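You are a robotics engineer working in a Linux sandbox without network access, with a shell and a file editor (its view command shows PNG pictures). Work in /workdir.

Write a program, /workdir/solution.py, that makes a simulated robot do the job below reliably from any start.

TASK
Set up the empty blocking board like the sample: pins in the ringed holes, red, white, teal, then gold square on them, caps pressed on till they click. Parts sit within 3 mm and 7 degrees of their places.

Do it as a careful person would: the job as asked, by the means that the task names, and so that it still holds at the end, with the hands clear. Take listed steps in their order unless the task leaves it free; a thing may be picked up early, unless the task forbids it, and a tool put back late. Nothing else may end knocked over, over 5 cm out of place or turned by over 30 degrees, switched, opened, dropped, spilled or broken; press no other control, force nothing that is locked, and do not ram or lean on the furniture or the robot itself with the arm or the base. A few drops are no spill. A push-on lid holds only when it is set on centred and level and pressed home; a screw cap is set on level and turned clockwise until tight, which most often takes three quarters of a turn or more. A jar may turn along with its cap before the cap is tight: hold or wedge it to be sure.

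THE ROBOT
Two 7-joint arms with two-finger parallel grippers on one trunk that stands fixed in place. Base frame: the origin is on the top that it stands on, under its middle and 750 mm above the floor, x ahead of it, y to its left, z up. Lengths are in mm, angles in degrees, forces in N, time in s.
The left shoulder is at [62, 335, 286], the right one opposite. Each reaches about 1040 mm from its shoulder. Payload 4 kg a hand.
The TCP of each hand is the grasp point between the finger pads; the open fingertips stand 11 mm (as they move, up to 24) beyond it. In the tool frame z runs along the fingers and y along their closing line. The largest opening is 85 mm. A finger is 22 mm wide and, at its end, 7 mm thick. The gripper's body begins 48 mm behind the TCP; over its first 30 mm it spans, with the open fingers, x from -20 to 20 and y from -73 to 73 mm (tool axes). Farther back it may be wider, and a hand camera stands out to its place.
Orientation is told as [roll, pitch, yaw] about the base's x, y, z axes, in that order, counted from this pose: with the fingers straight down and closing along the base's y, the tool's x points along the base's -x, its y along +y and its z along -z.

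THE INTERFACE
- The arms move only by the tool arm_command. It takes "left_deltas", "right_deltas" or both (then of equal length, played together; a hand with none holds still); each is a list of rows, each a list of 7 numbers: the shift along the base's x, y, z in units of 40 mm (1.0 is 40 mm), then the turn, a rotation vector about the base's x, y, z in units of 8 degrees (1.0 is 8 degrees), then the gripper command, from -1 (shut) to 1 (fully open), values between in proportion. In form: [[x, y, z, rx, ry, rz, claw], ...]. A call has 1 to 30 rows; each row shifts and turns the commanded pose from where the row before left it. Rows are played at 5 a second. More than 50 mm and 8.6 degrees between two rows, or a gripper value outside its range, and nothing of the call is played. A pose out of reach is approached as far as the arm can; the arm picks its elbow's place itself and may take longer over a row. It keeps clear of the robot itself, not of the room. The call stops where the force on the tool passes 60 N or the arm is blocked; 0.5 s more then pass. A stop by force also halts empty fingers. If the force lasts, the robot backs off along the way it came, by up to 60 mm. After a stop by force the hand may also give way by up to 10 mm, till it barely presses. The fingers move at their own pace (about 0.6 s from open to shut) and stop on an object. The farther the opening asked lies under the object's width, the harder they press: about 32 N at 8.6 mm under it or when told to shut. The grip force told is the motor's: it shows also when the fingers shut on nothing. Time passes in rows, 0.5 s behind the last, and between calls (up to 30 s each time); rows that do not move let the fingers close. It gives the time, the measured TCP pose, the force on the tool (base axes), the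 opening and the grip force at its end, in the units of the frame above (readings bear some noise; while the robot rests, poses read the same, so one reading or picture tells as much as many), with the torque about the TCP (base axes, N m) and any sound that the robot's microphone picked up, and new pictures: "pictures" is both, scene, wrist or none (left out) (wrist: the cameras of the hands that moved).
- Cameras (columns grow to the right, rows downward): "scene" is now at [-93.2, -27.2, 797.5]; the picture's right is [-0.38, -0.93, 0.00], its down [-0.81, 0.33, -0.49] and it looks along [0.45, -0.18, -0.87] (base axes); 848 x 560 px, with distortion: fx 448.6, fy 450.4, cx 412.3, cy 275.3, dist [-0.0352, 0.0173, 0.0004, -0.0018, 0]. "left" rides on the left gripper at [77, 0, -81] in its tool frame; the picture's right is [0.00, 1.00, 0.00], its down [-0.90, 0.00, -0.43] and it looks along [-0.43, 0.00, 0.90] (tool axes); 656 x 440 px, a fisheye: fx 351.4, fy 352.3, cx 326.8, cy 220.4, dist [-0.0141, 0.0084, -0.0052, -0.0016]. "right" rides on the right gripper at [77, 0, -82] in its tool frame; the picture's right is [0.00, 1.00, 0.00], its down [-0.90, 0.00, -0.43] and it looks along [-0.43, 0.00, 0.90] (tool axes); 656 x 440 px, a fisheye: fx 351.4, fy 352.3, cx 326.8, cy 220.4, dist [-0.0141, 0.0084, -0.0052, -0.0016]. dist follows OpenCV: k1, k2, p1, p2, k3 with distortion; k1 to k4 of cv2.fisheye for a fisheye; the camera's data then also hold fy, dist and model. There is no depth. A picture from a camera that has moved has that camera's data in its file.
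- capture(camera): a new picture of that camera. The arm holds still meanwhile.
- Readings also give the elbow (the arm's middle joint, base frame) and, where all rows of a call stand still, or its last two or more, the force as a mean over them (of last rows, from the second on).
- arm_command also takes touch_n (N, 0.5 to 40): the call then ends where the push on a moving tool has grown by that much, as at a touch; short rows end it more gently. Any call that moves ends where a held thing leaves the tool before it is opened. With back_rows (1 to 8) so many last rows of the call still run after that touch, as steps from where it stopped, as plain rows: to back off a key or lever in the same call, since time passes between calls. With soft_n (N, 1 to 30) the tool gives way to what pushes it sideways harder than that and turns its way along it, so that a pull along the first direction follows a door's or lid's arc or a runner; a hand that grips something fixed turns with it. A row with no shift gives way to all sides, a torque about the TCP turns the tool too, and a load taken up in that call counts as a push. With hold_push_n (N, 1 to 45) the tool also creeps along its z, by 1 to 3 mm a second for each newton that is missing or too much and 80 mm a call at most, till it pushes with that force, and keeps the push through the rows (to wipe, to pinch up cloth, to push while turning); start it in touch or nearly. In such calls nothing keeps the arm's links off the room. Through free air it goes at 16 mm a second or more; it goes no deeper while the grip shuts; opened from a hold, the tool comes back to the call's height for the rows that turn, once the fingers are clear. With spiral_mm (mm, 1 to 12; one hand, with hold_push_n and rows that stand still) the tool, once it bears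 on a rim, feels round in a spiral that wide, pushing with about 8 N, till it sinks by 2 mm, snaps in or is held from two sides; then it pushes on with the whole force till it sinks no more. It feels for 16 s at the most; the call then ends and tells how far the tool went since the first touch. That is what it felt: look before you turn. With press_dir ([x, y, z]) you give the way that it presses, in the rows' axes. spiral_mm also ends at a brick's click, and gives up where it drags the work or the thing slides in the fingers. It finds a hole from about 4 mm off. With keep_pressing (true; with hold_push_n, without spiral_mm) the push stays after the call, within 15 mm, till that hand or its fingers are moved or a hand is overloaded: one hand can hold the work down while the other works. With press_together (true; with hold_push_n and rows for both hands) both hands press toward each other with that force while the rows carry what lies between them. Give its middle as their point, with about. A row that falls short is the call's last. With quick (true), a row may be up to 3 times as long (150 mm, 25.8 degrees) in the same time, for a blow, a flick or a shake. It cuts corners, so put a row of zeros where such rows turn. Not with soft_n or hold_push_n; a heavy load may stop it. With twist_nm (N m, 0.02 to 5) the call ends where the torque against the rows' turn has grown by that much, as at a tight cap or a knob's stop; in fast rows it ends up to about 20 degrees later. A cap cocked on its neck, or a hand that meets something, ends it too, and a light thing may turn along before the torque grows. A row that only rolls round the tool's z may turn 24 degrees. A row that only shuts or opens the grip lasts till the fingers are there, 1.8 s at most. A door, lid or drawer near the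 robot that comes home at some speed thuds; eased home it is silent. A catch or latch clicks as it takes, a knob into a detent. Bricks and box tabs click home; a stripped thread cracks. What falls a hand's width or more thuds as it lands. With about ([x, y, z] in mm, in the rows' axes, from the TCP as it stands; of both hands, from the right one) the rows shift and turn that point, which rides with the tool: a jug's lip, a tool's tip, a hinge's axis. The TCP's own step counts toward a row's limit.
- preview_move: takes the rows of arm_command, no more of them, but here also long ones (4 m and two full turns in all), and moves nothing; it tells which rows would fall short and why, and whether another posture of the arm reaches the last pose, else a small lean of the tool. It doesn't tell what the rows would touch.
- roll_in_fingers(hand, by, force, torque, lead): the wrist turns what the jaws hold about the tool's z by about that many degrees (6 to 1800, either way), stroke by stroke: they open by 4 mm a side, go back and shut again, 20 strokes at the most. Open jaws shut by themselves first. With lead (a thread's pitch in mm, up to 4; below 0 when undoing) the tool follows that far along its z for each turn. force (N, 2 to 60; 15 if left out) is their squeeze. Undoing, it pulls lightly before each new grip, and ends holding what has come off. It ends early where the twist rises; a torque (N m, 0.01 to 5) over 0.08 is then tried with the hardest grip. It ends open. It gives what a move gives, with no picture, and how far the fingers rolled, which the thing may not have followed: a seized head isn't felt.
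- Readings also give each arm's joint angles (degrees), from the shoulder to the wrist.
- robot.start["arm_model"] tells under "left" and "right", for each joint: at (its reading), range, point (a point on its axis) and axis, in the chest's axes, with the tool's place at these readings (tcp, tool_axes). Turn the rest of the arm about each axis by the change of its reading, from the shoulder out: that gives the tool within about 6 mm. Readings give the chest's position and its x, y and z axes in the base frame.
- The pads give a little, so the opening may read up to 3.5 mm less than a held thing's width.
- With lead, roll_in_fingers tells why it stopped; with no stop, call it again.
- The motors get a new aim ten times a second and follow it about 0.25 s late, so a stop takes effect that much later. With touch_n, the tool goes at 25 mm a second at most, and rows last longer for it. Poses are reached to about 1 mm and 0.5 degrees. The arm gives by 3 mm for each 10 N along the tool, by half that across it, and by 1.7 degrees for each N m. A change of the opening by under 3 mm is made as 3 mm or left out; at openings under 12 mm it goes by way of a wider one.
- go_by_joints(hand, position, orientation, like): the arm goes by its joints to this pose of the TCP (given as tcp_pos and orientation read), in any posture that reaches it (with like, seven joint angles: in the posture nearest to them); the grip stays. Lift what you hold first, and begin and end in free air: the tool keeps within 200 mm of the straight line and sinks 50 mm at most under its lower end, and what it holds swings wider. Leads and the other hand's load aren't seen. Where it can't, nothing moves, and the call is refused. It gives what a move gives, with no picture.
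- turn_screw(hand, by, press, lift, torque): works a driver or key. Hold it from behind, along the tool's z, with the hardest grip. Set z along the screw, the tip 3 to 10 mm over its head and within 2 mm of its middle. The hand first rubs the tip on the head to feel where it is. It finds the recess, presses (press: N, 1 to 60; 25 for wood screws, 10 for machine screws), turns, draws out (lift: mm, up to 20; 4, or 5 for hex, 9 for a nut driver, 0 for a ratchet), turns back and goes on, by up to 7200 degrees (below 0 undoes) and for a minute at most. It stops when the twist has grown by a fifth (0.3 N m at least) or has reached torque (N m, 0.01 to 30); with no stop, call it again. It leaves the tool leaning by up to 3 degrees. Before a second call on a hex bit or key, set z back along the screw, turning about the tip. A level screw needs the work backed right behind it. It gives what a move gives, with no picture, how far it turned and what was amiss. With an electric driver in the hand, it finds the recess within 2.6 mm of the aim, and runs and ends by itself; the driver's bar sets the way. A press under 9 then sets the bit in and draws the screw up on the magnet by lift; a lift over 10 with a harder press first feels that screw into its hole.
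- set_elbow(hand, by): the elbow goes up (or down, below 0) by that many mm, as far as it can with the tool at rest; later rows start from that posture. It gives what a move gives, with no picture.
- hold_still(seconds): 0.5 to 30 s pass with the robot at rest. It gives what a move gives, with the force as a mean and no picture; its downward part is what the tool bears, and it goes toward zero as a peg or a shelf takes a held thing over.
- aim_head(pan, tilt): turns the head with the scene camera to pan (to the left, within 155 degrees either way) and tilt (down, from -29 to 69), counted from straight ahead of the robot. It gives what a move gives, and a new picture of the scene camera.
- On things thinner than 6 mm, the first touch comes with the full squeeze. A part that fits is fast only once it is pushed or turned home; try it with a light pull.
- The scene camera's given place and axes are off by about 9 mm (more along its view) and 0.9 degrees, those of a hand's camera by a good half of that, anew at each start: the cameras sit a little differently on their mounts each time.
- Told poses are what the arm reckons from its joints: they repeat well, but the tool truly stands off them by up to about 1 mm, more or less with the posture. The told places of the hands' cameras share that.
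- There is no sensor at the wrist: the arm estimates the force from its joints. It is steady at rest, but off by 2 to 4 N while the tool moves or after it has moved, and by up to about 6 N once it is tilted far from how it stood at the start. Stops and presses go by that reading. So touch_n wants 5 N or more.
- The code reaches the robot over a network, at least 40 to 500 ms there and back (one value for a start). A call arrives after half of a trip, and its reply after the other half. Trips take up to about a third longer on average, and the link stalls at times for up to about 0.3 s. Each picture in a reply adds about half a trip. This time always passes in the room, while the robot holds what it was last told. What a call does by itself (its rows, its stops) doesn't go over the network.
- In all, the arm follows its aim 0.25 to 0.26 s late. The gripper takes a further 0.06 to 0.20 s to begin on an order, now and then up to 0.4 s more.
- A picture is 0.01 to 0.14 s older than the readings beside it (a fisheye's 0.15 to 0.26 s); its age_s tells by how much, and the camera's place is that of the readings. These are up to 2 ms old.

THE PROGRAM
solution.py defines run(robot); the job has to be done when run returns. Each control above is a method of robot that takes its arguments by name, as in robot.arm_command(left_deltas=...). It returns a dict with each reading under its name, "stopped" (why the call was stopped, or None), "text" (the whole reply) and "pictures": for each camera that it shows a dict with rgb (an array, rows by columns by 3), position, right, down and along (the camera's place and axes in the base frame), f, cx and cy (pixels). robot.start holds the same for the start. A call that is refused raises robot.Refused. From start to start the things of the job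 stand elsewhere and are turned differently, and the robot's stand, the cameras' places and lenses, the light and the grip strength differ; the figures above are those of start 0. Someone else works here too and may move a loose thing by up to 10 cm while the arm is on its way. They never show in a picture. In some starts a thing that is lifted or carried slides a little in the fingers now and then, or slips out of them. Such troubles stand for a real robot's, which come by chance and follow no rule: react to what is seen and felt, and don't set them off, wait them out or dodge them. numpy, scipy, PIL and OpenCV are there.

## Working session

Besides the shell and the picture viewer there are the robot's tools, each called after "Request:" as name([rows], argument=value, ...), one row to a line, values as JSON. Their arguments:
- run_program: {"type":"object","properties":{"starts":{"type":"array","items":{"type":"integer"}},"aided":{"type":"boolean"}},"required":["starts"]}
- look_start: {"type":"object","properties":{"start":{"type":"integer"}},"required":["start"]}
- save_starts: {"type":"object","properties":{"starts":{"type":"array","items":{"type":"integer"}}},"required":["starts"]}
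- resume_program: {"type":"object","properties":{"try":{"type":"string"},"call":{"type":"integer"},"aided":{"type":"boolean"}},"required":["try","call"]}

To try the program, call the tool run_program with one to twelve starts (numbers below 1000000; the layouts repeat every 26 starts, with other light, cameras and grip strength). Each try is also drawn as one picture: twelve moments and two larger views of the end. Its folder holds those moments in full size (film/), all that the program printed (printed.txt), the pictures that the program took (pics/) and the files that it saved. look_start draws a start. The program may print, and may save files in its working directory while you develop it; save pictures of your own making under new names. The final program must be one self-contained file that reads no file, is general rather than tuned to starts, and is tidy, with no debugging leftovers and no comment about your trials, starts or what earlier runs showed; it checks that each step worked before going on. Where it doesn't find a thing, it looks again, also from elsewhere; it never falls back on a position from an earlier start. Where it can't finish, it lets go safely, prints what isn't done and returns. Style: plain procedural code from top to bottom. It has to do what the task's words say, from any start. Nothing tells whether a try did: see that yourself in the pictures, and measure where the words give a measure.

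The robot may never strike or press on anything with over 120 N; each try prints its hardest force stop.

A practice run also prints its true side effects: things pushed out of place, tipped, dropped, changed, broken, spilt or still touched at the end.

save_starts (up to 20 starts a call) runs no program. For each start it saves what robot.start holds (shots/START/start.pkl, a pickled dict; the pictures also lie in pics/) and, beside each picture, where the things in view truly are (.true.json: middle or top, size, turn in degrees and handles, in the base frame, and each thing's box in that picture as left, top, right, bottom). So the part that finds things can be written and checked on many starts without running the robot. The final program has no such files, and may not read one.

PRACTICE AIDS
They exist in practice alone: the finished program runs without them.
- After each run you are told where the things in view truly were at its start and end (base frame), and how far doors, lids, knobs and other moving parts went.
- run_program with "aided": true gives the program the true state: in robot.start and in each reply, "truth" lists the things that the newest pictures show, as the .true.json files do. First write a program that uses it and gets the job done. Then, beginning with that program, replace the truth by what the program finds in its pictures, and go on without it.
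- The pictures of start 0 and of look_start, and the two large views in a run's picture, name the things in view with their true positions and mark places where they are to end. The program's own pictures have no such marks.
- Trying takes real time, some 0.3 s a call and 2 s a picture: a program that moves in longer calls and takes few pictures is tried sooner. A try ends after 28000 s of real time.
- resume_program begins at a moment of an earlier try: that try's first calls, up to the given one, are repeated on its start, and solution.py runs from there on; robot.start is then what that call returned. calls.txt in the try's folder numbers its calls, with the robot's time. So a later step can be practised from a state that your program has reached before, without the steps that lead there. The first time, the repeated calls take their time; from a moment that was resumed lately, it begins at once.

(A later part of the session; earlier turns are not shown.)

```bash
cd /workdir && cat src/q_squares.py src/r_caps.py src/s_run.py
```

```text
# ---------------------------------------------------------- laying squares

def stack_height(level):
    """The height of the underside of the square at this level of the stack."""
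    return BOARD_TOP + level * SQUARE_THICK


def square_candidates(colour):
    if colour in S['squares']:
        yield S['squares'][colour]
    for cam, spot in lookouts(S['squares'].get(colour), colour not in S['squares']):
        found = []
        for guess in square_guesses(cam, spot, 300, STAND_TOP + STITCH):
            if min(seen_over(cam, guess, frame, stack_height(3)) for frame in (S['sample'], S['board'])) > 40:
                frame, quality, name = fit_square(cam, guess)
                if quality > 0.35:
                    S['squares'][name] = frame
                    found += [frame] * (name == colour)
        yield from found


def find_square(colour):
    """The middle of a loose square's underside, and its axes."""
    for guess in square_candidates(colour):
        cam = look_at(guess, S['aim'][1][2], 20.0)
        frame, quality, name = fit_square(cam, guess, True)
        for floor in (0.0, STAND_TOP):
            if quality > 0.55 and name == colour and abs(frame[2] - STITCH - floor) < 4:
                frame = S['squares'][colour] = fit_square(cam, np.r_[frame[:2], floor + STITCH, frame[3]])[0]
                return np.r_[frame[:2], floor], turn(frame[3] * UP)
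    raise Missed(f'the {colour} square was not found')


def leaning_square(cam, near, reach, colour):
    """The tipped frame of the square of a colour that shows near a place, at whatever height; None if none shows."""
    fits = [fit_square(cam, guess, True) for z in (-15, 5, 25, 45, 75)
            for guess in square_guesses(cam, in_line(cam, near, z), reach, z)
            if seen_over(cam, guess, S['sample'], stack_height(3)) > 40]
    fits = [fit for fit in fits if fit[2] == colour]
    if fits:
        frame, quality, name = fit_leaning(cam, max(fits, key=lambda fit: fit[1])[0])
        print('leaning', frame, quality, name)
        if quality > 0.55 and name == colour:
            return frame
    return None


def find_dropped_square(colour):
    """The middle of the underside, and the axes, of a square that may lie or lean anywhere."""
    for cam, spot in lookouts(S['lost']):
        frame = leaning_square(cam, spot, 150, colour)
        for height in () if frame is None else (0.0, 150.0):
            close = leaning_square(look_at(frame, S['aim'][1][2], 22.0, height), frame, 20, colour)
            if close is not None:
                axes = square_axes(close)
                return close[:3] - STITCH * axes[:, 2], axes
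    raise Missed(f'the {colour} square was not found')


def board_view(attitude, point):
    """The pose from which the camera sees the board past a held square."""
    place, _ = holding_at(np.r_[S['board'][:2], PIN_TOP + 16], attitude, point)
    return place + (45 + attitude[1]) * heading(attitude[2]), attitude


def take_square(colour, level):
    set_opening(68)
    dropped = colour in S['taken']
    middle, axes = find_dropped_square(colour) if dropped else find_square(colour)
    plans = []
    for pitch in (20, 10, 28, 36, 44, 0):
        point = hold_point(stance(0, pitch), 2 * SQUARE_HALF, 68, 3.0 if middle[2] == STAND_TOP else -1.0)
        for k in range(4):
            attitude = attitude_of(axes @ tool_axes(stance(90 * k, pitch)))
            for j in range(4):
                over = stance(S['board'][3] + 90 * j, pitch)
                end = holding_at(np.r_[S['board'][:2], stack_height(level)], over, point)
                cost = abs(pitch - 20) / 10 + abs(over[2] - attitude[2]) / 120 + abs(attitude[0]) / 3
                plans.append((cost, [holding_at(middle, attitude, point), board_view(over, point), end]))
    pick, _, end = roomiest(plans) if dropped else best_plan(plans)
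    travel(pick[0] + 22 * axes[:, 2], pick[1])
    if not dropped:
        frame, quality, name = fit_square(look(), S['squares'][colour])
        if quality < 0.35 or name != colour or apart(frame, middle) > 4:
            raise Missed(f'the {colour} square no longer lies there')
    close_in(pick, 'square')
    take('square', 0, middle, axes[:, 2], end[1])
    S['taken'].append(colour)
    move(pick[0] + 20 * UP, pace=10)


def square_with_board():
    """The attitude in which the held square lies square with the board."""
    return stance(S['over'][2] + wrap(S['board'][3] - S['over'][2], 90), S['over'][1])


def stacked(cam, level):
    """Whether a picture shows the right square on the pins, down at its level."""
    meant = np.r_[S['board'][:2], stack_height(level) + STITCH, S['board'][3]]
    frame, quality, name = fit_square(cam, meant, True)
    print('stack', frame - meant, quality, name)
    return quality > 0.35 and name == COLOURS[level] and apart(frame, meant) < 3.5 and abs(frame[2] - meant[2]) < 6


def lay_square(level):
    colour = COLOURS[level]
    if not still_held():
        if colour in S['taken'] and stacked(overlook_board(), level):
            return
        take_square(colour, level)
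    cam = view_board(lambda: board_view(square_with_board(), S['point']))
    attitude = square_with_board()
    meant = np.r_[S['at'] + S['axes'] @ S['point'] + STITCH * UP, S['attitude'][2]]
    seen, quality = fit_hanging(cam, meant)
    print('in hand', seen - meant, quality)
    if quality > 0.4:
        S['point'] = (seen[:3] - STITCH * UP - S['at']) @ S['axes']
        askew = seen[3] - meant[3]
        attitude = attitude - [0, 0, askew * np.clip(abs(askew) - 1.5, 0, 1)]
    tops = np.r_[S['board'][:2], PIN_TOP]
    move(*holding_at(tops + 18 * UP, attitude, S['point']))
    thread(tops, attitude, 12, 1.8)
    feel(holding_at(np.r_[tops[:2], stack_height(level) + 1], attitude, S['point'])[0], 6, 4)
    release(66)
    S['lost'] = S['at']
    rise()
    play(still(2))
    if not stacked(look(), level):
        raise Missed(f'the {colour} square does not lie on the pins')


# ------------------------------------------------------------ fitting caps

CAP_GRIP, CAP_OPEN = 10.0, 23.0


def loose_caps(cam):
    """Where a picture shows caps that are not on a pin."""
    return [spot for spot in cap_spots(cam, CAP_R)
            if 150 < apart(spot, SHOULDER) < 830 and seen_over(cam, spot, S['sample'], CAP_SEATED) > 48
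            and seen_over(cam, spot, pin_tops(), CAP_SEATED).min() > 10]


def cap_candidates():
    yield from list(S['caps'])
    for cam, _ in lookouts(S['lost']):
        S['caps'] = sorted(loose_caps(cam), key=lambda spot: apart(spot, S['rack'] if S['lost'] is None else S['lost']))
        yield from list(S['caps'])


def forget_cap(spot):
    S['caps'] = [other for other in S['caps'] if apart(other, spot) > 12]


def cap_views(guess):
    """Two close pictures of the cap near a guess, and where their lines of sight to it cross; None if none is there."""
    yaw = azimuth(guess) + 180 + np.clip(S['aim'][1][2] - azimuth(guess) - 180, -70, 70)
    cams, pixels = [], []
    for count, (swerve, pitch) in enumerate(((0, 28), (0, 0), (70, 0), (-140, 0))):
        cam = look_at(guess, yaw + swerve, pitch)
        spots, yaw = [spot for spot in loose_caps(cam) if seen_over(cam, spot, guess, guess[2]) < 25], S['aim'][1][2]
        if spots:
            cams.append(cam)
            pixels.append(project(cam, min(spots, key=lambda spot: seen_over(cam, spot, guess, guess[2]))))
            guess = on_level(cam, pixels[-1], guess[2])
        if len(cams) == 2:
            return cams, crossing(cams, pixels)
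        if count and not cams:
            break
    return None


def find_cap():
    """The middle of a loose cap and the way to its closed end."""
    for guess in cap_candidates():
        forget_cap(guess)
        seen = cap_views(guess)
        if seen is None:
            continue
        cams, near = seen
        S['views'] += cams
        for floor in (0.0, RACK_TOP + within(S['board'], near, BOARD_HALF) * (BOARD_TOP - RACK_TOP), stack_height(4)):
            if abs(near[2] - floor - CAP_R) < 9:
                near[2] = floor + CAP_R
        cap = measure_cap(cams, near, range(0, 360, 10), 8)
        if cap is not None:
            S['caps'].insert(0, cap[0])
            return cap
    raise Missed('a loose cap was not found')


def pink_at(cam, middle):
    """Whether a picture shows a cap's colour round a point."""
    patch = sample(cam['rgb'], project(cam, middle) + mesh(7, 7, 1) * cam['f'] / np.linalg.norm(middle - cam['eye']))
    r, g, b = np.moveaxis(np.nan_to_num(patch), -1, 0)
    return ((r > 1.2 * g + 8) & (b > 0.85 * g) | (np.minimum(r, b) > g + 4) & (g > 140)).mean() > 0.15


def cap_pose(middle, attitude, depth):
    return holding_at(middle, attitude, hold_point(attitude, 2 * CAP_R, CAP_OPEN, depth))


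def slant_pose(middle, yaw):
    """The pose that takes a lying cap slantwise from behind its closed end, so that a quarter turn stands it up."""
    return cap_pose(middle, stance(yaw + 180, -45), 6.0)


def way_on_rack():
    """The way that a cap on the rack should point, to leave room for the slanting hand."""
    rest = np.r_[S['rack'][:2], RACK_TOP + CAP_R]
    ways = azimuth(rest) + np.array([-110, -125, -95, -140, 110, 125, 95, 140])
    poses = [slant_pose(rest, way) for way in ways]
    return ways[np.argmin(crowding(poses) + 0.1 * np.arange(len(ways)) + [100 * (not within_reach(*p)) for p in poses])]


def grasp_cap(pose, middle, axis, laying):
    """Take a cap; laying is an attitude in which it can be laid down again."""
    travel(*raised(pose, 20))
    if not pink_at(look(), middle):
        raise Missed('the cap no longer lies there')
    close_in(pose, 'cap')
    take('cap', CAP_GRIP, middle, axis, laying)
    S['upright'] = (tool_axes(slant_attitude()) @ S['axis'])[2] > 0.99
    forget_cap(middle)
    move(pose[0] + 16 * UP, pace=8)


def take_lying(middle, axis):
    """Take a lying cap from above, so that it can be laid on the rack the right way round."""
    rest, way, plans = np.r_[S['rack'][:2], RACK_TOP + CAP_R], way_on_rack(), []
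    for flip in (0, 180):
        for pitch in (0, 10, -10, 20, -20, 30, -30):
            for roll in (0, 5, -5, 10, -10):
                pick = cap_pose(middle - axis, stance(bearing(axis) + flip, pitch, roll), 5.7)
                end = cap_pose(rest - heading(way), stance(way + flip, pitch), 5.7)
                plans.append((abs(pitch) / 12 + abs(roll) / 4, [pick, raised(pick, 95), end]))
    pick, _, end = roomiest(plans)
    grasp_cap(pick, middle, axis, end[1])


def take_standing(middle):
    pick, = roomiest([(0.0, [cap_pose(middle, stance(yaw, 45), 5.7)]) for yaw in range(0, 360, 20)])
    grasp_cap(pick, middle, UP, stance(way_on_rack() + 180, -45))


def bare_wood(cam, middle):
    """Whether a picture shows nothing but wood round the place of a cap."""
    wood = is_wood(colours_at(cam, placed([*middle, 0], mesh(13, 13, 2), -CAP_R)))
    return wood.mean() > 0.85 and not any(pink_at(cam, spot) for spot in placed([*middle, 0], 9 * circle(4)))


def put_on_rack():
    """Lay the held cap on a free part of the rack. Gives its middle and the way to its closed end."""
    for _ in range(3):
        rests = placed(S['rack'], [(0, 0), (-45, 0), (45, 0)], CAP_R)
        travel(*raised(holding_at(rests[0], S['over'], S['point']), 70))
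        cam = look()
        check_held()
        for rest in rests:
            if bare_wood(cam, rest):
                end = holding_at(rest, S['over'], S['point'])
                path([raised(end, 45), raised(end, 24)], pace=25)
                feel(end[0] - 2 * UP, 5, 3.5)
                if S['at'][2] < end[0][2] + 11:
                    release(CAP_OPEN)
                    S['caps'].insert(0, rest)
                    move(S['aim'][0] + 22 * UP, pace=11)
                    return rest, S['axes'] @ S['axis']
                move(*raised(end, 45))
        find_rack()
    raise Missed('there is no place on the rack for the cap')


def take_cap():
    """Get a cap into the hand so that it is upright in the attitude for mounting; a lying one goes by way of the rack."""
    if not still_held():
        set_opening(CAP_OPEN)
        middle, axis = find_cap()
        if axis[2]:
            take_standing(middle)
        else:
            take_lying(middle, axis)
    for _ in range(3):
        if S['upright']:
            return
        middle, axis = put_on_rack()
        travel(*viewpoint(middle, stance(azimuth(middle) + 70, 15), 62.0))
        cam = look()
        S['views'].append(cam)
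        cap = measure_cap([cam], middle, bearing(axis) + np.arange(-40, 41, 10), 14)
        if cap is None or cap[1][2]:
            raise Missed('the cap does not lie on the rack as it was laid')
        pose = slant_pose(cap[0], bearing(cap[1]))
        if strain(*pose) < 0.9 and crowding([pose])[0] < 2:
            grasp_cap(pose, *cap, pose[1])
        else:
            take_lying(*cap)
    if not S['upright']:
        raise Missed('the cap does not lie the right way')


def mount_cap():
    """Set a cap on the bare pin that is farthest ahead of the hand."""
    take_cap()
    attitude = slant_attitude()
    forward = -heading(attitude[2])
    cam = view_board(lambda: holding_at(np.r_[(S['board'][:3] - 74 * forward)[:2], TALLEST + 24], attitude, S['point']))
    meant = S['at'] + S['axes'] @ S['point']
    middle, _, share = match_cap([cam], meant, [UP], 9)
    print('in hand', (middle - meant) @ np.array([forward, np.cross(UP, forward)]).T, share)
    if share > 0.1:
        S['point'] = (middle - S['at']) @ S['axes']
    # If this attempt fails, the next one lays the cap down and takes it anew.
    S['upright'] = False
    if shows_hole(cam, middle):
        S['axis'] = -S['axis']
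        raise Missed('the cap is upside down')
    corner = max(S['bare'], key=lambda k: pin_tops()[k] @ forward)
    mouth = pin_tops()[corner] + CAP_HALF * UP
    move(*holding_at(mouth + 22 * UP, attitude, S['point']))
    thread(mouth, attitude, 5, 1.3)
    feel(S['aim'][0] - 7 * UP, 5, 1.5)
    print('left', (S['at'] + S['axes'] @ S['point'])[2] - CAP_SEATED, S['sounds'])
    release(CAP_OPEN)
    S['bare'].remove(corner)
    if 'snap' not in S['sounds']:
        S['to press'].append(corner)
    rise()


def press_cap(corner):
    """Press a cap with the shut fingertips until it clicks."""
    set_opening(0)
    top = np.r_[pin_tops()[corner][:2], CAP_SEATED + CAP_HALF + tip_reach(0)]
    travel(top + 10 * UP, stance(slant_attitude()[2]), rest=1)
    S['sounds'] = ''
    for force in (10, 20, 32):
        touched = push(top - (4 + 0.4 * force) * UP, force, 1.2)
        print('press', force, touched, S['at'][2] - top[2], S['sounds'])
        if 'snap' in S['sounds']:
            S['to press'].remove(corner)
            rise()
            return
        if S['at'][2] < top[2] - 6:
            S['to press'].remove(corner)
            S['bare'].append(corner)
            raise Missed('the cap is no longer on its pin')
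    raise Missed('the cap did not click')


def cap_pin():
    if not S['to press']:
        mount_cap()
    for corner in list(S['to press']):
        press_cap(corner)


# ----------------------------------------------------------------- the job

def park_other_arm(robot):
    place, attitude = np.array(robot.start['left_tcp_pos'], float), np.array(robot.start['left_orientation'], float)
    swerve = -bearing(place - SHOULDER * [1, -1, 1])
    end = np.array([420.0, 335.0, 340.0]), attitude + [0, 0, swerve]
    heard(robot.arm_command(left_deltas=rows_between((place, attitude), end, 1.0, 40.0, 8.0)))
    forget_aim()


def get_clear(miss):
    """Lift the hand over everything, whatever state it is in, and unwind an arm that is stuck."""
    stuck = isinstance(miss, Stuck)
    for _ in range(3):
        try:
            rise(SAG * stuck)
            break
        except Missed:
            stuck = True
            forget_aim()
    if stuck:
        swing(*HOME)


def put_back():
    """Set what the hand holds down where it was taken, and lift the hand clear."""
    try:
        if still_held():
            place, attitude = S['origin']
            travel(place + 25 * UP, attitude)
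            feel(place, 6, 3)
            release(S['width'] + 12)
            S['lost'] = S['at']
        rise()
    except Missed as miss:
        get_clear(miss)


def persist(step, *details):
    """Do a step, and again after each miss, until one kind of miss keeps coming."""
    misses = []
    while True:
        try:
            return step(*details)
        except Missed as miss:
            misses.append(str(miss))
            if misses.count(misses[-1]) > (2 if 'not found' in misses[-1] else 5) or len(misses) > 14:
                raise
            print(f'Trying again: {miss}.')
            get_clear(miss)
            S['misses'] += 1
            if S['misses'] >= 3:
                put_back()


def inspect():
    """Check in a last picture that there is a cap on every pin."""
    cam = overlook_board()
    if not all(pink_at(cam, top) for top in pin_tops()):
        raise Missed('a cap does not show on its pin')


def begin(robot):
    S.update({'robot': robot, 'fix': np.zeros(6), 'tones': None, 'claw': 1.0, 'attitude': np.zeros(3), 'sounds': '',
              'held': None, 'lost': None, 'misses': 0, 'failed': [], 'views': [], 'overviews': [],
              'board': None, 'rack': None, 'sample': None, 'squares': {}, 'taken': [], 'caps': [],
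              'open': [0, 1, 2, 3], 'bare': [0, 1, 2, 3], 'to press': []})
    scene = robot.start['pictures']['scene']
    note_sample(mounted(toned(scene, tone_curves(mounted(scene, S['fix']))), S['fix']))
    park_other_arm(robot)


def run(robot):
    begin(robot)
    steps = [('finding the board', calibrate)]
    steps += [(f'pin {number}', set_pin) for number in (1, 2, 3, 4)]
    steps += [(f'the {colour} square', lay_square, level) for level, colour in enumerate(COLOURS)]
    steps += [(f'cap {number}', cap_pin) for number in (1, 2, 3, 4)]
    steps += [('the last check', inspect)]
    try:
        swing(*HOME)
        while steps:
            persist(*steps[0][1:])
            steps.pop(0)
        print('Done: the board is set up like the sample.')
    except Missed as miss:
        print(f"Not done: {', '.join(step[0] for step in steps)} ({miss}).")
        get_clear(miss)
        put_back()
```

```bash
cd /workdir && cat src/b_board.py src/c_rack.py src/d_square.py src/e_cap.py
```

```text
# --------------------------------------------------------------- the board

def is_wood(rgb):
    r, g, b = np.moveaxis(np.nan_to_num(rgb), -1, 0)
    return (r > 100) & (g > 0.55 * r) & (g < 1.03 * r) & ((b < 0.92 * g) | (g > 225)) & (b > 0.2 * r)


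def grid_guesses(cam, near, reach):
    """Frames of the hole grids seen within reach of a place, with their counts of holes."""
    step = 0.8
    spots = placed([near[0], near[1], BOARD_TOP, 0], mesh(reach + 50, reach + 50, step))
    red = np.nan_to_num(colours_at(cam, spots)[..., 0])
    around = cv2.GaussianBlur(red, (0, 0), 1.0)
    ring = np.full_like(red, 255)
    for du, dv in circle(8) * 7.6 / step:
        ring = np.minimum(ring, ndimage.shift(around, (round(dv), round(du)), order=0))
    score = (ring - disc_mean(red, 2.4 / step)) / (ring + 25)
    rows, cols = peaks(score, 0.14, 11)
    holes = spots[rows, cols, :2][:120] @ [1, 1j]
    lattice = GRID @ [1, 1j] / PITCH
    found = []
    gaps = holes[None] - holes[:, None]
    for i, j in zip(*np.nonzero((np.abs(np.abs(gaps) - PITCH) < 2.6) & (gaps.real > 0))):
        origin, pace = holes[i], gaps[i, j]
        for span in (2.6, 6.0):
            index = (holes - origin) / pace
            cell = np.round(index)
            good = (np.abs(index - cell) < 0.16) & (np.abs(cell) < span)
            origin, pace = np.linalg.lstsq(np.c_[np.ones(good.sum()), cell[good]], holes[good], rcond=None)[0]
            if abs(abs(pace) - PITCH) > 2.6:
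                break
        else:
            offset = cell[good][None] - lattice[:, None]
            counts = (np.maximum(abs(offset.real), abs(offset.imag)) < 2.5).sum(1)
            for k in np.nonzero(counts >= max(counts.max(), 5))[0]:
                centre = origin + pace * lattice[k]
                frame = np.array([centre.real, centre.imag, BOARD_TOP, np.degrees(np.angle(pace))])
                frame[:3] = cam['eye'] + (frame[:3] - cam['eye']) * PITCH / abs(pace)
                wood = is_wood(colours_at(cam, placed(frame, mesh(48, 48, 12)))).mean()
                found.append((counts[k] + 4 * wood, frame))
    found.sort(key=lambda item: -item[0])
    kept = []
    for count, frame in found:
        if all(np.linalg.norm(frame[:2] - other[:2]) > 90 for _, other in kept):
            kept.append((count, frame))
    return kept


def hole_centres(cam, frame, which):
    """Pixels of those holes of the grid whose round edge shows, and their indices."""
    spokes, radii = circle(24), np.arange(1.4, 5.2, 0.15)
    local = GRID[which, None, None] + spokes[:, None] * radii[:, None]
    profiles = sample(cam['rgb'][..., 0], project(cam, placed(frame, local)))
    radius, strength = steepest(profiles, radii)
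    kept, centres = [], []
    for k, r, s, profile in zip(which, radius, strength, np.nan_to_num(profiles)):
        use = (s > 0.12 * profile[:, -1].max() + 3) & (profile[:, -1] > 0.55 * profile[:, -1].max())
        design = np.c_[spokes, np.ones(len(spokes))]
        for slack in (0.8, 0.45, 0.3):
            if use.sum() < 18:
                break
            fit = np.linalg.lstsq(design[use], r[use], rcond=None)[0]
            use &= np.abs(design @ fit - r) < slack
        else:
            if use.sum() >= 18 and -1.1 < fit[2] - HOLE_R < 0.7:
                kept.append(k)
                centres.append(GRID[k] + fit[:2])
    return np.array(kept, int), project(cam, placed(frame, np.reshape(centres, (-1, 2))))


def fit_board(cam, frame, which=np.arange(25)):
    """The board's frame refined on its holes, with the holes used; None if too few agree."""
    for _ in range(3):
        kept, pixels = hole_centres(cam, frame, which)
        if len(kept) < 4:
            return None
        level = frame[2]
        fit = least_squares(lambda f: np.r_[(project(cam, placed(f, GRID[kept])) - pixels).ravel(),
                                            0.03 * (f[2] - level)], frame, loss='soft_l1', f_scale=0.5)
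        frame = fit.x
    good = np.linalg.norm(fit.fun[:-1].reshape(-1, 2), axis=1) < 1.8
    if good.sum() < 4 or np.ptp(GRID[kept[good]], axis=0).min() == 0:
        return None
    return frame, kept[good], pixels[good]


def solve_mount(views):
    """The error of the hand camera's mount, from views (picture, frame, holes, pixels) of the board.

    Each view may be off a little by itself, as the arm is. Also gives the board's frame and the worst view's offset."""
    def misfit(x):
        own = x[10:].reshape(-1, 6)
        out = [x[:3] / 8, x[3:6] / 0.6, [(x[8] - BOARD_TOP) / 0.5], (own / np.repeat([0.5, 0.1], 3)).ravel()]
        for (picture, frame, kept, pixels), extra in zip(views, own):
            board = np.r_[x[6:9], frame[3] + wrap(x[9] - frame[3], 90)]
            out.append((project(mounted(picture, x[:6] + extra), placed(board, GRID[kept])) - pixels).ravel() / 0.25)
        return np.concatenate(out)
    x = least_squares(misfit, np.r_[np.zeros(6), views[0][1], np.zeros(6 * len(views))]).x
    return x[:6], x[6:10], np.linalg.norm(x[10:].reshape(-1, 6)[:, :3], axis=1).max()


# ---------------------------------------------------------------- the rack

RACK_TOP, RACK_HALF = 20.0, np.array([90.0, 25.0])
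SLOTS = np.array([(-67.5, 0), (-22.5, 0), (22.5, 0), (67.5, 0)])


def best_rectangle(mask, spots, half, yaws, band=8.0):
    """The frame whose rectangle the mask fills best and least spills out of, with that score."""
    step = np.linalg.norm(spots[0, 1] - spots[0, 0])
    size = np.ceil((np.linalg.norm(half) + 1.5 * band) / step) * step
    plane = mesh(size, size, step)
    best = (-1.0, None)
    for yaw in yaws:
        beyond = (np.abs(plane @ np.array([heading(yaw)[:2], heading(yaw + 90)[:2]]).T) - half).max(-1)
        inside, outside = beyond < 0, (beyond > 0.25 * band) & (beyond < 1.25 * band)
        kernel = inside / inside.sum() - outside / outside.sum()
        score = cv2.filter2D(mask.astype(np.float32), -1, kernel.astype(np.float32), borderType=cv2.BORDER_CONSTANT)
        at = np.unravel_index(score.argmax(), score.shape)
        if score[at] > best[0]:
            best = (float(score[at]), np.r_[spots[at], yaw])
    return best


def fit_block(cam, frame, half):
    """The frame of a light block on the dark table, seen from above and refined on its outline; the share of that seen."""
    frame = np.array(frame, float)
    for reach, loss in ((12.0, 'soft_l1'), (6.0, 'soft_l1'), (2.5, 'cauchy')):
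        offsets = np.linspace(-reach, reach, 41)
        edges = []
        for k in range(4):
            normal = np.round(circle(4)[k])
            depth, length = half[k % 2], half[1 - k % 2]
            along = np.arange(-length + 4, length - 3, 3.0)[:, None] * [-normal[1], normal[0]]
            red = colours_at(cam, placed(frame, along[:, None] + normal * (depth - offsets)[:, None]))[..., 0]
            shift, strength = steepest(np.minimum(red, 200), offsets)
            points = placed(frame, along + normal * (depth - shift)[:, None])
            edges += [(point[0], point[1], k, depth) for point in points[strength > 10]]
        if len(edges) < 20:
            return frame, 0.0
        edges = np.array(edges)

        def misfit(x):
            a = np.radians(x[2] + 90 * edges[:, 2])
            out = (edges[:, 0] - x[0]) * np.cos(a) + (edges[:, 1] - x[1]) * np.sin(a) - edges[:, 3]
            return np.r_[out - x[3] - x[4] * edges[:, 3] / half[0], 2 * x[3:], 0.02 * (x[:2] - frame[:2])]
        fit = least_squares(misfit, [frame[0], frame[1], frame[3], 0.0, 0.0], loss=loss, f_scale=0.25 * reach)
        frame[[0, 1, 3]] = fit.x[:3]
    good = np.abs(fit.fun[:-4]) < 0.7
    return frame, min(good[edges[:, 2] == k].sum() * 3.0 / (2 * half[1 - k % 2] - 7) for k in range(4))


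def rack_guess(cam, near, reach):
    spots = placed([near[0], near[1], RACK_TOP, 0], mesh(reach + 100, reach + 100, 2.5))
    return best_rectangle(is_wood(colours_at(cam, spots)), spots, RACK_HALF, np.arange(0, 180, 4), 12.0)


# ---------------------------------------------------------------- the pins

PIN_R, PIN_LENGTH, PIN_IN_RACK, PIN_FOOT = 3.0, 64.0, 4.0, 6.0
PIN_TOP = PIN_FOOT + PIN_LENGTH


def edge_strength(cam, points, normals):
    """How much the colour changes across an outline at these points, up to 1."""
    change = colours_at(cam, points + 0.5 * normals) - colours_at(cam, points - 0.5 * normals)
    return np.tanh(np.nan_to_num(np.linalg.norm(change, axis=-1)) / 80)


def pin_foot(cam, foot, forward):
    """Where the foot of a hanging pin shows, at the height at which it is expected; None if it doesn't."""
    side = np.cross(UP, forward)
    shifts = placed(np.r_[0, 0, 0, bearing(forward)], mesh(2.5, 2.5, 0.125))[..., None, :]
    arc = np.array([heading(bearing(forward) + a) for a in np.linspace(-60, 60, 9)])
    flanks = np.repeat([side, -side], 6, axis=0)
    heights = np.tile(np.arange(1.0, 13.0, 2.0), 2)[:, None] * UP
    end = edge_strength(cam, foot + shifts + PIN_R * arc, arc).mean(-1)
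    sides = edge_strength(cam, foot + shifts + PIN_R * flanks + heights, flanks).mean(-1)
    score = cv2.GaussianBlur(np.sqrt(end * sides), (0, 0), 1.5) - 0.04 * np.linalg.norm(shifts[..., 0, :], axis=-1)
    at = np.unravel_index(score.argmax(), score.shape)
    return foot + shifts[at][0] if score[at] > 0.25 else None


# ------------------------------------------------------------- the squares

COLOURS = ('red', 'white', 'teal', 'gold')
SQUARE_HALF, SQUARE_THICK, STAND_TOP = 28.0, 6.0, 16.0
STITCH = 5.3    # height of the stitches' pattern over a square's underside
POSE_STEPS = np.array([0.3, 0.3, 0.6, 0.8, 2.0, 2.0])    # for fitting x, y, z, yaw and the two tips


def square_pattern(local):
    """How much of the second yarn (ring and flower) lies at these points, and where the pattern counts."""
    a = np.abs(local)
    ring = np.linalg.norm(np.maximum(a - 10.5, 0), axis=-1) + np.minimum(a.max(-1) - 10.5, 0) - 3.3
    inside = np.minimum(np.abs(ring) - 2.4, np.linalg.norm(local, axis=-1) - 5.6)
    counts = (a.max(-1) < 25.5) & (np.linalg.norm(a - PITCH, axis=-1) > 5.5)
    return np.clip(0.5 - inside / 2.4, 0, 1), counts


def yarn_name(rgb):
    r, g, b = rgb + 1
    if r > 1.55 * g:
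        return 'red'
    if min(g, b) > 1.2 * r:
        return 'teal'
    return 'gold' if b < 0.66 * g else 'white'


def square_guesses(cam, near, reach, z):
    """Frames of the squares' patterns at height z within reach of a place."""
    step = 1.4
    spots = placed([near[0], near[1], z, 0], mesh(reach + 30, reach + 30, step))
    rgb = cv2.GaussianBlur(np.nan_to_num(colours_at(cam, spots)), (0, 0), 0.8)
    power = (rgb ** 2).sum(-1)
    plane = mesh(25 * step, 25 * step, step)
    yaws, scores = np.arange(0, 90, 6.0), []
    for yaw in yaws:
        pattern, counts = square_pattern(plane @ np.array([heading(yaw)[:2], heading(yaw + 90)[:2]]).T)
        mean = (counts / counts.sum()).astype(np.float32)
        wave = (pattern - pattern[counts].mean()) / pattern[counts].std() * mean
        spread = cv2.filter2D(power, -1, mean) - (cv2.filter2D(rgb, -1, mean) ** 2).sum(-1)
        scores.append((cv2.filter2D(rgb, -1, wave.astype(np.float32)) ** 2).sum(-1) / (spread + 300))
    scores = np.array(scores)
    rows, cols = peaks(scores.max(0), 0.25, 35)
    return [np.r_[spots[r, c], yaws[scores[:, r, c].argmax()]] for r, c in zip(rows[:8], cols[:8])]


def pattern_misfit(image, cam, points, cells, pattern):
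    """What is left of the picture's colours at the points once yarns and shade are fitted, and the main yarn."""
    seen = sample(image, project(cam, points))
    known = np.isfinite(seen).all(-1)
    if known.mean() < 0.6:
        return np.full(seen.size, seen.size ** -0.5), np.zeros(3)
    yarns = np.c_[np.ones(len(pattern)), pattern]
    tones = np.linalg.lstsq(yarns[known], seen[known], rcond=None)[0]
    model = yarns @ tones
    near = np.exp(-0.5 * (np.arange(-25, 26)[:, None] - np.arange(-25, 26)) ** 2 / 6.0 ** 2)
    sums = np.zeros((2, 51, 51))
    sums[:, cells[:, 0], cells[:, 1]] = np.nan_to_num([(seen * model).sum(-1), (model * model).sum(-1) * known])
    lit, plain = (near @ sums @ near)[:, cells[:, 0], cells[:, 1]]
    evened = seen * (plain / (lit + 1e-6))[:, None]
    tones = np.linalg.lstsq(yarns[known], evened[known], rcond=None)[0]
    rest = np.nan_to_num(evened - yarns @ tones)
    return rest.ravel() / np.sqrt((evened[known].var(0).sum() + 30) * known.sum()), tones[0]


def fit_pattern(cam, points_of, start, steps):
    """Fit a square's pose; points_of(x, local) places its pattern. Gives x, the fit's quality and the colour."""
    local = mesh(25, 25, 1.0).reshape(-1, 2)
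    pattern, counts = square_pattern(local)
    local, pattern = local[counts], pattern[counts]
    cells = np.round(local + 25).astype(int)
    x = np.array(start, float)
    scale = cam['f'] / np.linalg.norm(points_of(x, local).mean(0) - cam['eye'])
    for blur in (1.8, 0.9):
        image = cv2.GaussianBlur(cam['rgb'].astype(np.float32), (0, 0), blur * scale)
        for _ in range(12):
            def misfit(y):
                return pattern_misfit(image, cam, points_of(y, local), cells, pattern)[0]
            slopes = np.array([misfit(x + d) - misfit(x - d) for d in np.diag(steps)]).T / 2
            change = np.clip(np.linalg.lstsq(slopes, -misfit(x), rcond=1e-4)[0], -5, 5)
            x += change * steps
            if np.abs(change).max() < 0.05:
                break
    rest, yarn = pattern_misfit(image, cam, points_of(x, local), cells, pattern)
    return x, 1 - rest @ rest, yarn_name(yarn)


def fit_square(cam, frame, free_height=False):
    """A level square's frame (z at its pattern), the fit's quality and its colour."""
    if free_height:
        return fit_pattern(cam, placed, frame, POSE_STEPS[:4])
    x, quality, name = fit_pattern(cam, lambda y, local: placed(np.insert(y, 2, frame[2]), local),
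                                   np.delete(frame, 2), POSE_STEPS[[0, 1, 3]])
    return np.insert(x, 2, frame[2]), quality, name


def square_axes(x):
    """The axes of a frame (x, y, z, yaw) that is tipped about its own y by x[4] and about its own x by x[5]."""
    return Rotation.from_euler('xyz', x[:2:-1], degrees=True).as_matrix()


def tipped(x, local):
    return x[:3] + local @ square_axes(x)[:, :2].T


def fit_hanging(cam, frame):
    """The frame of a square that may tip forward in the fingers, and the fit's quality."""
    x, quality, _ = fit_pattern(cam, lambda y, local: tipped(np.r_[y, 0], local), np.r_[frame, 0], POSE_STEPS[:5])
    return x[:4], quality


def fit_leaning(cam, frame):
    """The tipped frame of a square that may lean any way, the fit's quality and its colour."""
    fits = [fit_pattern(cam, tipped, np.r_[frame, tip], POSE_STEPS) for tip in [(0, 0), *(20 * circle(4))]]
    return max(fits, key=lambda fit: fit[1])


# ---------------------------------------------------------------- the caps

CAP_R, CAP_HALF, CAP_SEATED = 7.0, 8.5, 69.5
CAP_RIMS = ((-8.5, 7.0), (5.0, 7.0), (8.5, 4.5))    # (place along the axis, radius), open end first
CAP_STEP, CAP_PATCH = 0.25, 60    # mm a point, and points from the middle to the edge, of a patch round a cap


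def pinkness(rgb):
    """Above zero where the colour is that of a cap."""
    r, g, b = np.moveaxis(np.asarray(rgb, np.float32), -1, 0)
    return np.minimum.reduce([(r - g) - 0.12 * r - 10, 1.5 * (b - g) - 0.06 * r - 6, 2 * (b - 0.47 * r)])


def cap_blobs(cam):
    """Middle pixel and area of each pink patch."""
    mask = (pinkness(cv2.GaussianBlur(cam['rgb'], (0, 0), 0.7)) > 0).astype(np.uint8)
    mask = cv2.morphologyEx(mask, cv2.MORPH_CLOSE, np.ones((3, 3), np.uint8))
    blobs = []
    for contour in cv2.findContours(mask, cv2.RETR_EXTERNAL, cv2.CHAIN_APPROX_NONE)[0]:
        m = cv2.moments(cv2.convexHull(contour))
        if m['m00'] >= 6:
            blobs.append((np.array([m['m10'], m['m01']]) / m['m00'], m['m00']))
    return blobs


def cap_evidence(rgb):
    """From 1 where a patch shows a cap's pink, over about 0 where it is burnt out, to -1 where it shows anything else."""
    r, g, b = np.moveaxis(cv2.GaussianBlur(np.nan_to_num(rgb), (0, 0), 0.8), -1, 0) + 1
    no_glow = np.maximum(r + 38 - 0.75 * ndimage.maximum_filter(r * (b > 0.96 * g), 13), r - 1.9 * g - 10)
    pink = np.minimum.reduce([(r - 1.12 * g - 14) / 8, (b - 0.96 * g) / 4, (b - 0.3 * r) / 4, no_glow / 10])
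    gloss = np.minimum((g - 150) / 20, (b / g - 0.96) / 0.1)
    return np.clip(np.maximum(pink, gloss), -1, 1).astype(np.float32)


def cap_silhouette(cam, middle, axis):
    """What a cap hides of a patch of the level plane through its middle."""
    side = unit(np.cross(axis, [0.6, 0.0, 0.8]))
    ring = circle(40) @ np.array([side, np.cross(axis, side)])
    lines = np.vstack([middle + along * axis + radius * ring for along, radius in CAP_RIMS]) - cam['eye']
    flat = (cam['eye'] + lines * (middle[2] - cam['eye'][2]) / lines[:, 2:] - middle)[:, :2] / CAP_STEP + CAP_PATCH
    patch = np.zeros((2 * CAP_PATCH + 1,) * 2, np.uint8)
    hull = cv2.convexHull(np.round(16 * flat).astype(np.int32))
    return cv2.fillConvexPoly(patch, hull, 255, cv2.LINE_AA, 4).astype(np.float32) / 255


def match_cap(cams, near, axes, reach):
    """The middle, within reach on its level, and the axis with which a cap fits the pictures best; and how well, up to 1."""
    half = reach + CAP_PATCH * CAP_STEP
    spots = placed([*near, 0], mesh(half, half, CAP_STEP))
    evidence = [cap_evidence(colours_at(cam, spots)) for cam in cams]
    spots = spots[CAP_PATCH:-CAP_PATCH, CAP_PATCH:-CAP_PATCH]
    fits = []
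    for axis in axes:
        shapes = [cap_silhouette(cam, near, axis) for cam in cams]
        area = CAP_STEP ** 2 * sum(cv2.matchTemplate(seen, shape, cv2.TM_CCORR) for seen, shape in zip(evidence, shapes))
        score = area - 0.03 * apart(spots, near) ** 2
        at = np.unravel_index(score.argmax(), score.shape)
        fits.append((score[at], spots[at], axis, area[at] / CAP_STEP ** 2 / np.sum(shapes)))
    return max(fits, key=lambda fit: fit[0])[1:]


def measure_cap(cams, near, yaws, reach):
    """The middle of a cap that lies in one of some ways or stands, and the way to its closed end; None if none shows."""
    middle, axis, share = match_cap(cams, near, [heading(yaw) for yaw in yaws] + [UP], reach)
    if not axis[2]:
        middle, axis, share = match_cap(cams, middle, [heading(bearing(axis) + k) for k in range(-6, 7, 2)], 2)
    print('cap', near, middle, bearing(axis), axis[2], share)
    return (middle, axis) if share > 0.3 else None


def shows_hole(cam, middle):
    """Whether a picture shows a hole in the upper end of an upright cap."""
    face = np.r_[middle + CAP_HALF * UP, 0]
    inner, outer = [np.median(colours_at(cam, placed(face, radius * circle(16)))[:, 0]) for radius in (1.5, 5.0)]
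    return inner < 0.7 * outer


def crossing(cams, pixels):
    """The point nearest to the lines of sight through these pixels."""
    across = [np.eye(3) - np.outer(*[rays(cam, pixel)] * 2) for cam, pixel in zip(cams, pixels)]
    return np.linalg.solve(sum(across), sum(a @ cam['eye'] for a, cam in zip(across, cams)))
```

```bash
cd /workdir && cat dbg.py mk.sh full.py e8.py e9.py lg.py ev.sh pr.sh crop.py ed.py
```

```text
import pickle, time, sys, traceback
np.set_printoptions(precision=2, suppress=True, linewidth=170)
LOG = []; DROPS = {}
TRACE = open('trace.txt', 'w')
import builtins
def print(*a, **k):
    builtins.print(*a, file=TRACE, flush=True)
    if str(a[0]).startswith(('Trying', 'Done', 'Not done', 'real', 'Traceback')): builtins.print(*a)
class Logged:
    def __init__(self, robot):
        self.r = robot; self.start = robot.start; self.Refused = robot.Refused; self.n = 0
        self.last = None; self.count = {}; self.wait = None
    def inject(self, name, kw):
        held = S.get('held')
        if held != self.last or held and S['origin'] is not self.origin:
            self.last, self.origin, self.wait = held, S.get('origin'), None
            if held:
                self.count[held] = self.count.get(held, 0) + 1
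                self.wait = DROPS.get((held, self.count[held]))
        if self.wait is None or name not in ('arm_command', 'go_by_joints'): return
        if name == 'go_by_joints':
            if self.wait > 20: self.wait -= 20; return
            rows = [[*((np.array(kw['position']) - S['at']) / 40 / 20).tolist(), 0, 0, 0, S['claw']]] * 20
        else:
            rows = kw['right_deltas']
            if self.wait >= len(rows) or 'touch_n' in kw: self.wait = max(self.wait - len(rows), 0); return
        k, self.wait = self.wait, None
        wide = min(1.0, (S['width'] + 9) / 42.5 - 1)
        more = [r[:6] + [wide] for r in (rows[k:] + [[0] * 7] * 3)[:3]]
        self.r.arm_command(right_deltas=rows[:k] + more + [[0] * 6 + [wide]] * 2)
        r = self.r.arm_command(right_deltas=[[0] * 6 + [S['claw']]] * 3)
        builtins.print('injected', held, self.count[held], r['right_tcp_pos'])
        return dict(r, stopped='the held thing left the tool')
    def __getattr__(self, name):
        def call(**kw):
            who = [f.name for f in traceback.extract_stack()[:-1] if f.name not in ('call', 'play', 'path', 'move', 'run', '<module>', 'persist', 'inner', '_run_code', '_run_module_as_main', 'run_path', '_run_module_code')][-3:]
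            if LOG and LOG[-1]['reply'].get('time_s', 0) > 1900: raise RuntimeError('too long')
            r = self.inject(name, kw) or getattr(self.r, name)(**kw); self.n += 1
            e = dict(n=self.n, name=name, who=who, reply={k: v for k, v in r.items() if k not in ('pictures',)}, fix=S.get('fix'), at=S.get('at'), axes=S.get('axes'),
                     state={k: (np.array(v) if isinstance(v, np.ndarray) else v) for k, v in S.items() if k in ('board', 'rack', 'held', 'point', 'sample', 'aim')})
            if r.get('pictures'):
                e['pics'] = {c: dict(p, rgb=cv2.imencode('.png', p['rgb'])[1]) for c, p in r['pictures'].items()}
            LOG.append(e)
            if name == 'preview_move':
                if 'would fall short' in r['text']: print('  #%d preview' % self.n, '/'.join(who), r['text'][:260].replace('\n', ' '))
            elif name == 'capture':
                print('  #%d capture' % self.n, '/'.join(who))
            elif 'right_tcp_pos' in r:
                print('  #%d' % self.n, '/'.join(who), 't', r['time_s'], r['right_tcp_pos'], r['right_orientation'], 'F', r['right_force'], 'w', r['right_gripper_width'], r['right_grasp_force'],
                      'J', [round(j) for j in r['right_joint angles']], (r['stopped'] or '')[:90], r.get('heard') or '', r['text'][-300:] if 'spiral_mm' in kw else '')
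            return r
        return call
def dump():
    pickle.dump(LOG, open('log.pkl', 'wb'))
def logged(job):
    def inner(robot):
        t = time.time()
        try:
            job(Logged(robot))
        except Exception:
            print(traceback.format_exc()[-700:].join(['Traceback ', '']))
        finally:
            dump(); print('real', round(time.time() - t))
    return inner
#!/bin/bash
# mk.sh exp.py : library + debug helpers + experiment
cat /workdir/src/[a-y]_*.py /workdir/dbg.py "$1" > /workdir/solution.py
run = logged(run)
plain = run
def job(robot):
    rng = np.random.default_rng(int(abs(robot.start['pictures']['scene']['f']) * 1000))
    DROPS['pin', int(rng.integers(1, 5))] = int(rng.integers(3, 15))
    DROPS['square', int(rng.integers(1, 5))] = int(rng.integers(3, 30))
    a = int(rng.integers(1, 5))
    DROPS['cap', a] = int(rng.integers(3, 35))
    DROPS['cap', a + int(rng.integers(2, 6))] = int(rng.integers(3, 35))
    plain(robot)
run = logged(job)
def job(robot):
    begin(robot); swing(*HOME); persist(calibrate)
    for k in range(4):
        take_from_rack()
        attitude = S['over']; forward = -heading(attitude[2])
        def view(tag):
            cam = view_board(lambda: holding_at(np.r_[(S['board'][:3] - 58 * forward)[:2], PIN_TOP + 16], attitude, S['point']))
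            foot = pin_foot(cam, S['at'] + S['axes'] @ S['point'], forward)
            if foot is not None: S['point'] = (foot - S['at']) @ S['axes']
            print('view', tag, S['point'], foot is not None, S['board'][:2])
        view('A')
        corner = max(S['open'], key=lambda k: placed(S['board'], CORNERS[k]) @ forward)
        touch_board(attitude, corner)
        view('B')
        for j in range(5):
            mouth = placed(S['board'], CORNERS[corner])
            place, _ = holding_at(mouth, attitude, S['point'])
            move(place + (PIN_TOP + 16 - BOARD_TOP) * UP)
            move(place + 13 * UP, attitude, pace=20, rest=3)
            a = S['at'] - place
            met = feel(place - 8 * UP, 6, 2.0)
            print('try', k, met, a @ S['axes'], (S['at'] - place) @ S['axes'], LOG[-1]['reply']['right_grasp_force'])
            if not met or S['at'][2] < place[2] - 5.6: break
            rise(); view('C')
        else:
            put_back(); return
        feel(S['aim'][0] - 14 * UP, 6, 2.5)
        print('depth', (S['at'] - place) @ S['axes'])
        release(20); rise(); S['open'].remove(corner)
run = logged(job)
from dev import *
def load(run):
    L=pickle.load(open(sorted(glob.glob(f'runs/{run}/log.pkl') or glob.glob(f'runs/{run}*/log.pkl'))[0],'rb'))
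    for e in L:
        for c,p in e.get('pics',{}).items(): p['rgb']=cv2.imdecode(p['rgb'],1)
    first=[e for e in L if 'pics' in e][0]; tones=tone_curves(mounted(first['pics']['right'],np.zeros(6)))
    for e in L: e['tones']=tones
    return {e['n']:e for e in L}
def camof(e,fix=None): return mounted(dict(toned(e['pics']['right'],e['tones']),opening=e['reply'].get('right_gripper_width',30)), e['fix'] if fix is None else fix)
def truth(e,name): return [t for t in e['reply'].get('truth') or [] if t['name']==name]
if __name__=='__main__':
    L=load(sys.argv[1]); sc=float(sys.argv[2]); c=[int(v) for v in sys.argv[3].split(',')]; cols=int(sys.argv[4])
    ns=[int(k) for k in sys.argv[5:]] or [n for n in L if 'pics' in L[n]]
    ims=[]
    for k in ns:
        im=cv2.resize(L[k]['pics']['right']['rgb'][c[1]:c[3],c[0]:c[2]],None,fx=sc,fy=sc,interpolation=cv2.INTER_CUBIC if sc>1 else cv2.INTER_AREA)
        cv2.putText(im,str(k),(4,14),0,0.5,(255,255,0),1); ims.append(im)
    while len(ims)%cols: ims.append(ims[0]*0)
    save('/tmp/a.png',np.vstack([np.hstack(ims[i:i+cols]) for i in range(0,len(ims),cols)]))
#!/bin/bash
grep -E "^($2)" runs/$1*/trace.txt | sed -E 's/np.float(32|64)//g; s/([0-9]\.[0-9]{2})[0-9]+/\1/g; s/ +/ /g; s/Trying again/T/' | cut -c1-110
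#!/bin/bash
# pr.sh run : compact print
sed -E 's/ J \[[^]]*\]//; s/stopped in row ([0-9]+) \(right hand\): the force on the tool changed.*the  ?/TOUCH /; s/, /,/g' /workdir/runs/$1*/trace.txt | cut -c1-200
from lg import *
# crop.py scale x0,y0,x1,y1 cols run:n ...
sc=float(sys.argv[1]); c=[int(v) for v in sys.argv[2].split(',')]; cols=int(sys.argv[3]); ims=[]; cache={}
for a in sys.argv[4:]:
    run,n=a.split(':')
    if run not in cache: cache={run:load(run)}
    im=cv2.resize(camof(cache[run][int(n)])['rgb'][c[1]:c[3],c[0]:c[2]],None,fx=sc,fy=sc,interpolation=cv2.INTER_CUBIC if sc>1 else cv2.INTER_AREA)
    cv2.putText(im,a,(4,14),0,0.5,(255,255,0),1); ims.append(im)
while len(ims)%cols: ims.append(ims[0]*0)
save('/tmp/a.png',np.vstack([np.hstack(ims[i:i+cols]) for i in range(0,len(ims),cols)]))
def sub(f,a,b,cnt=1):
    f='/workdir/'+f; s=open(f).read(); assert a in s,(f,a); open(f,'w').write(s.replace(a,b,cnt))
def cut(f,a,b,new):
    f='/workdir/'+f; s=open(f).read(); i=s.index(a); j=s.index(b,i) if b else len(s); open(f,'w').write(s[:i]+new+s[j:])
```

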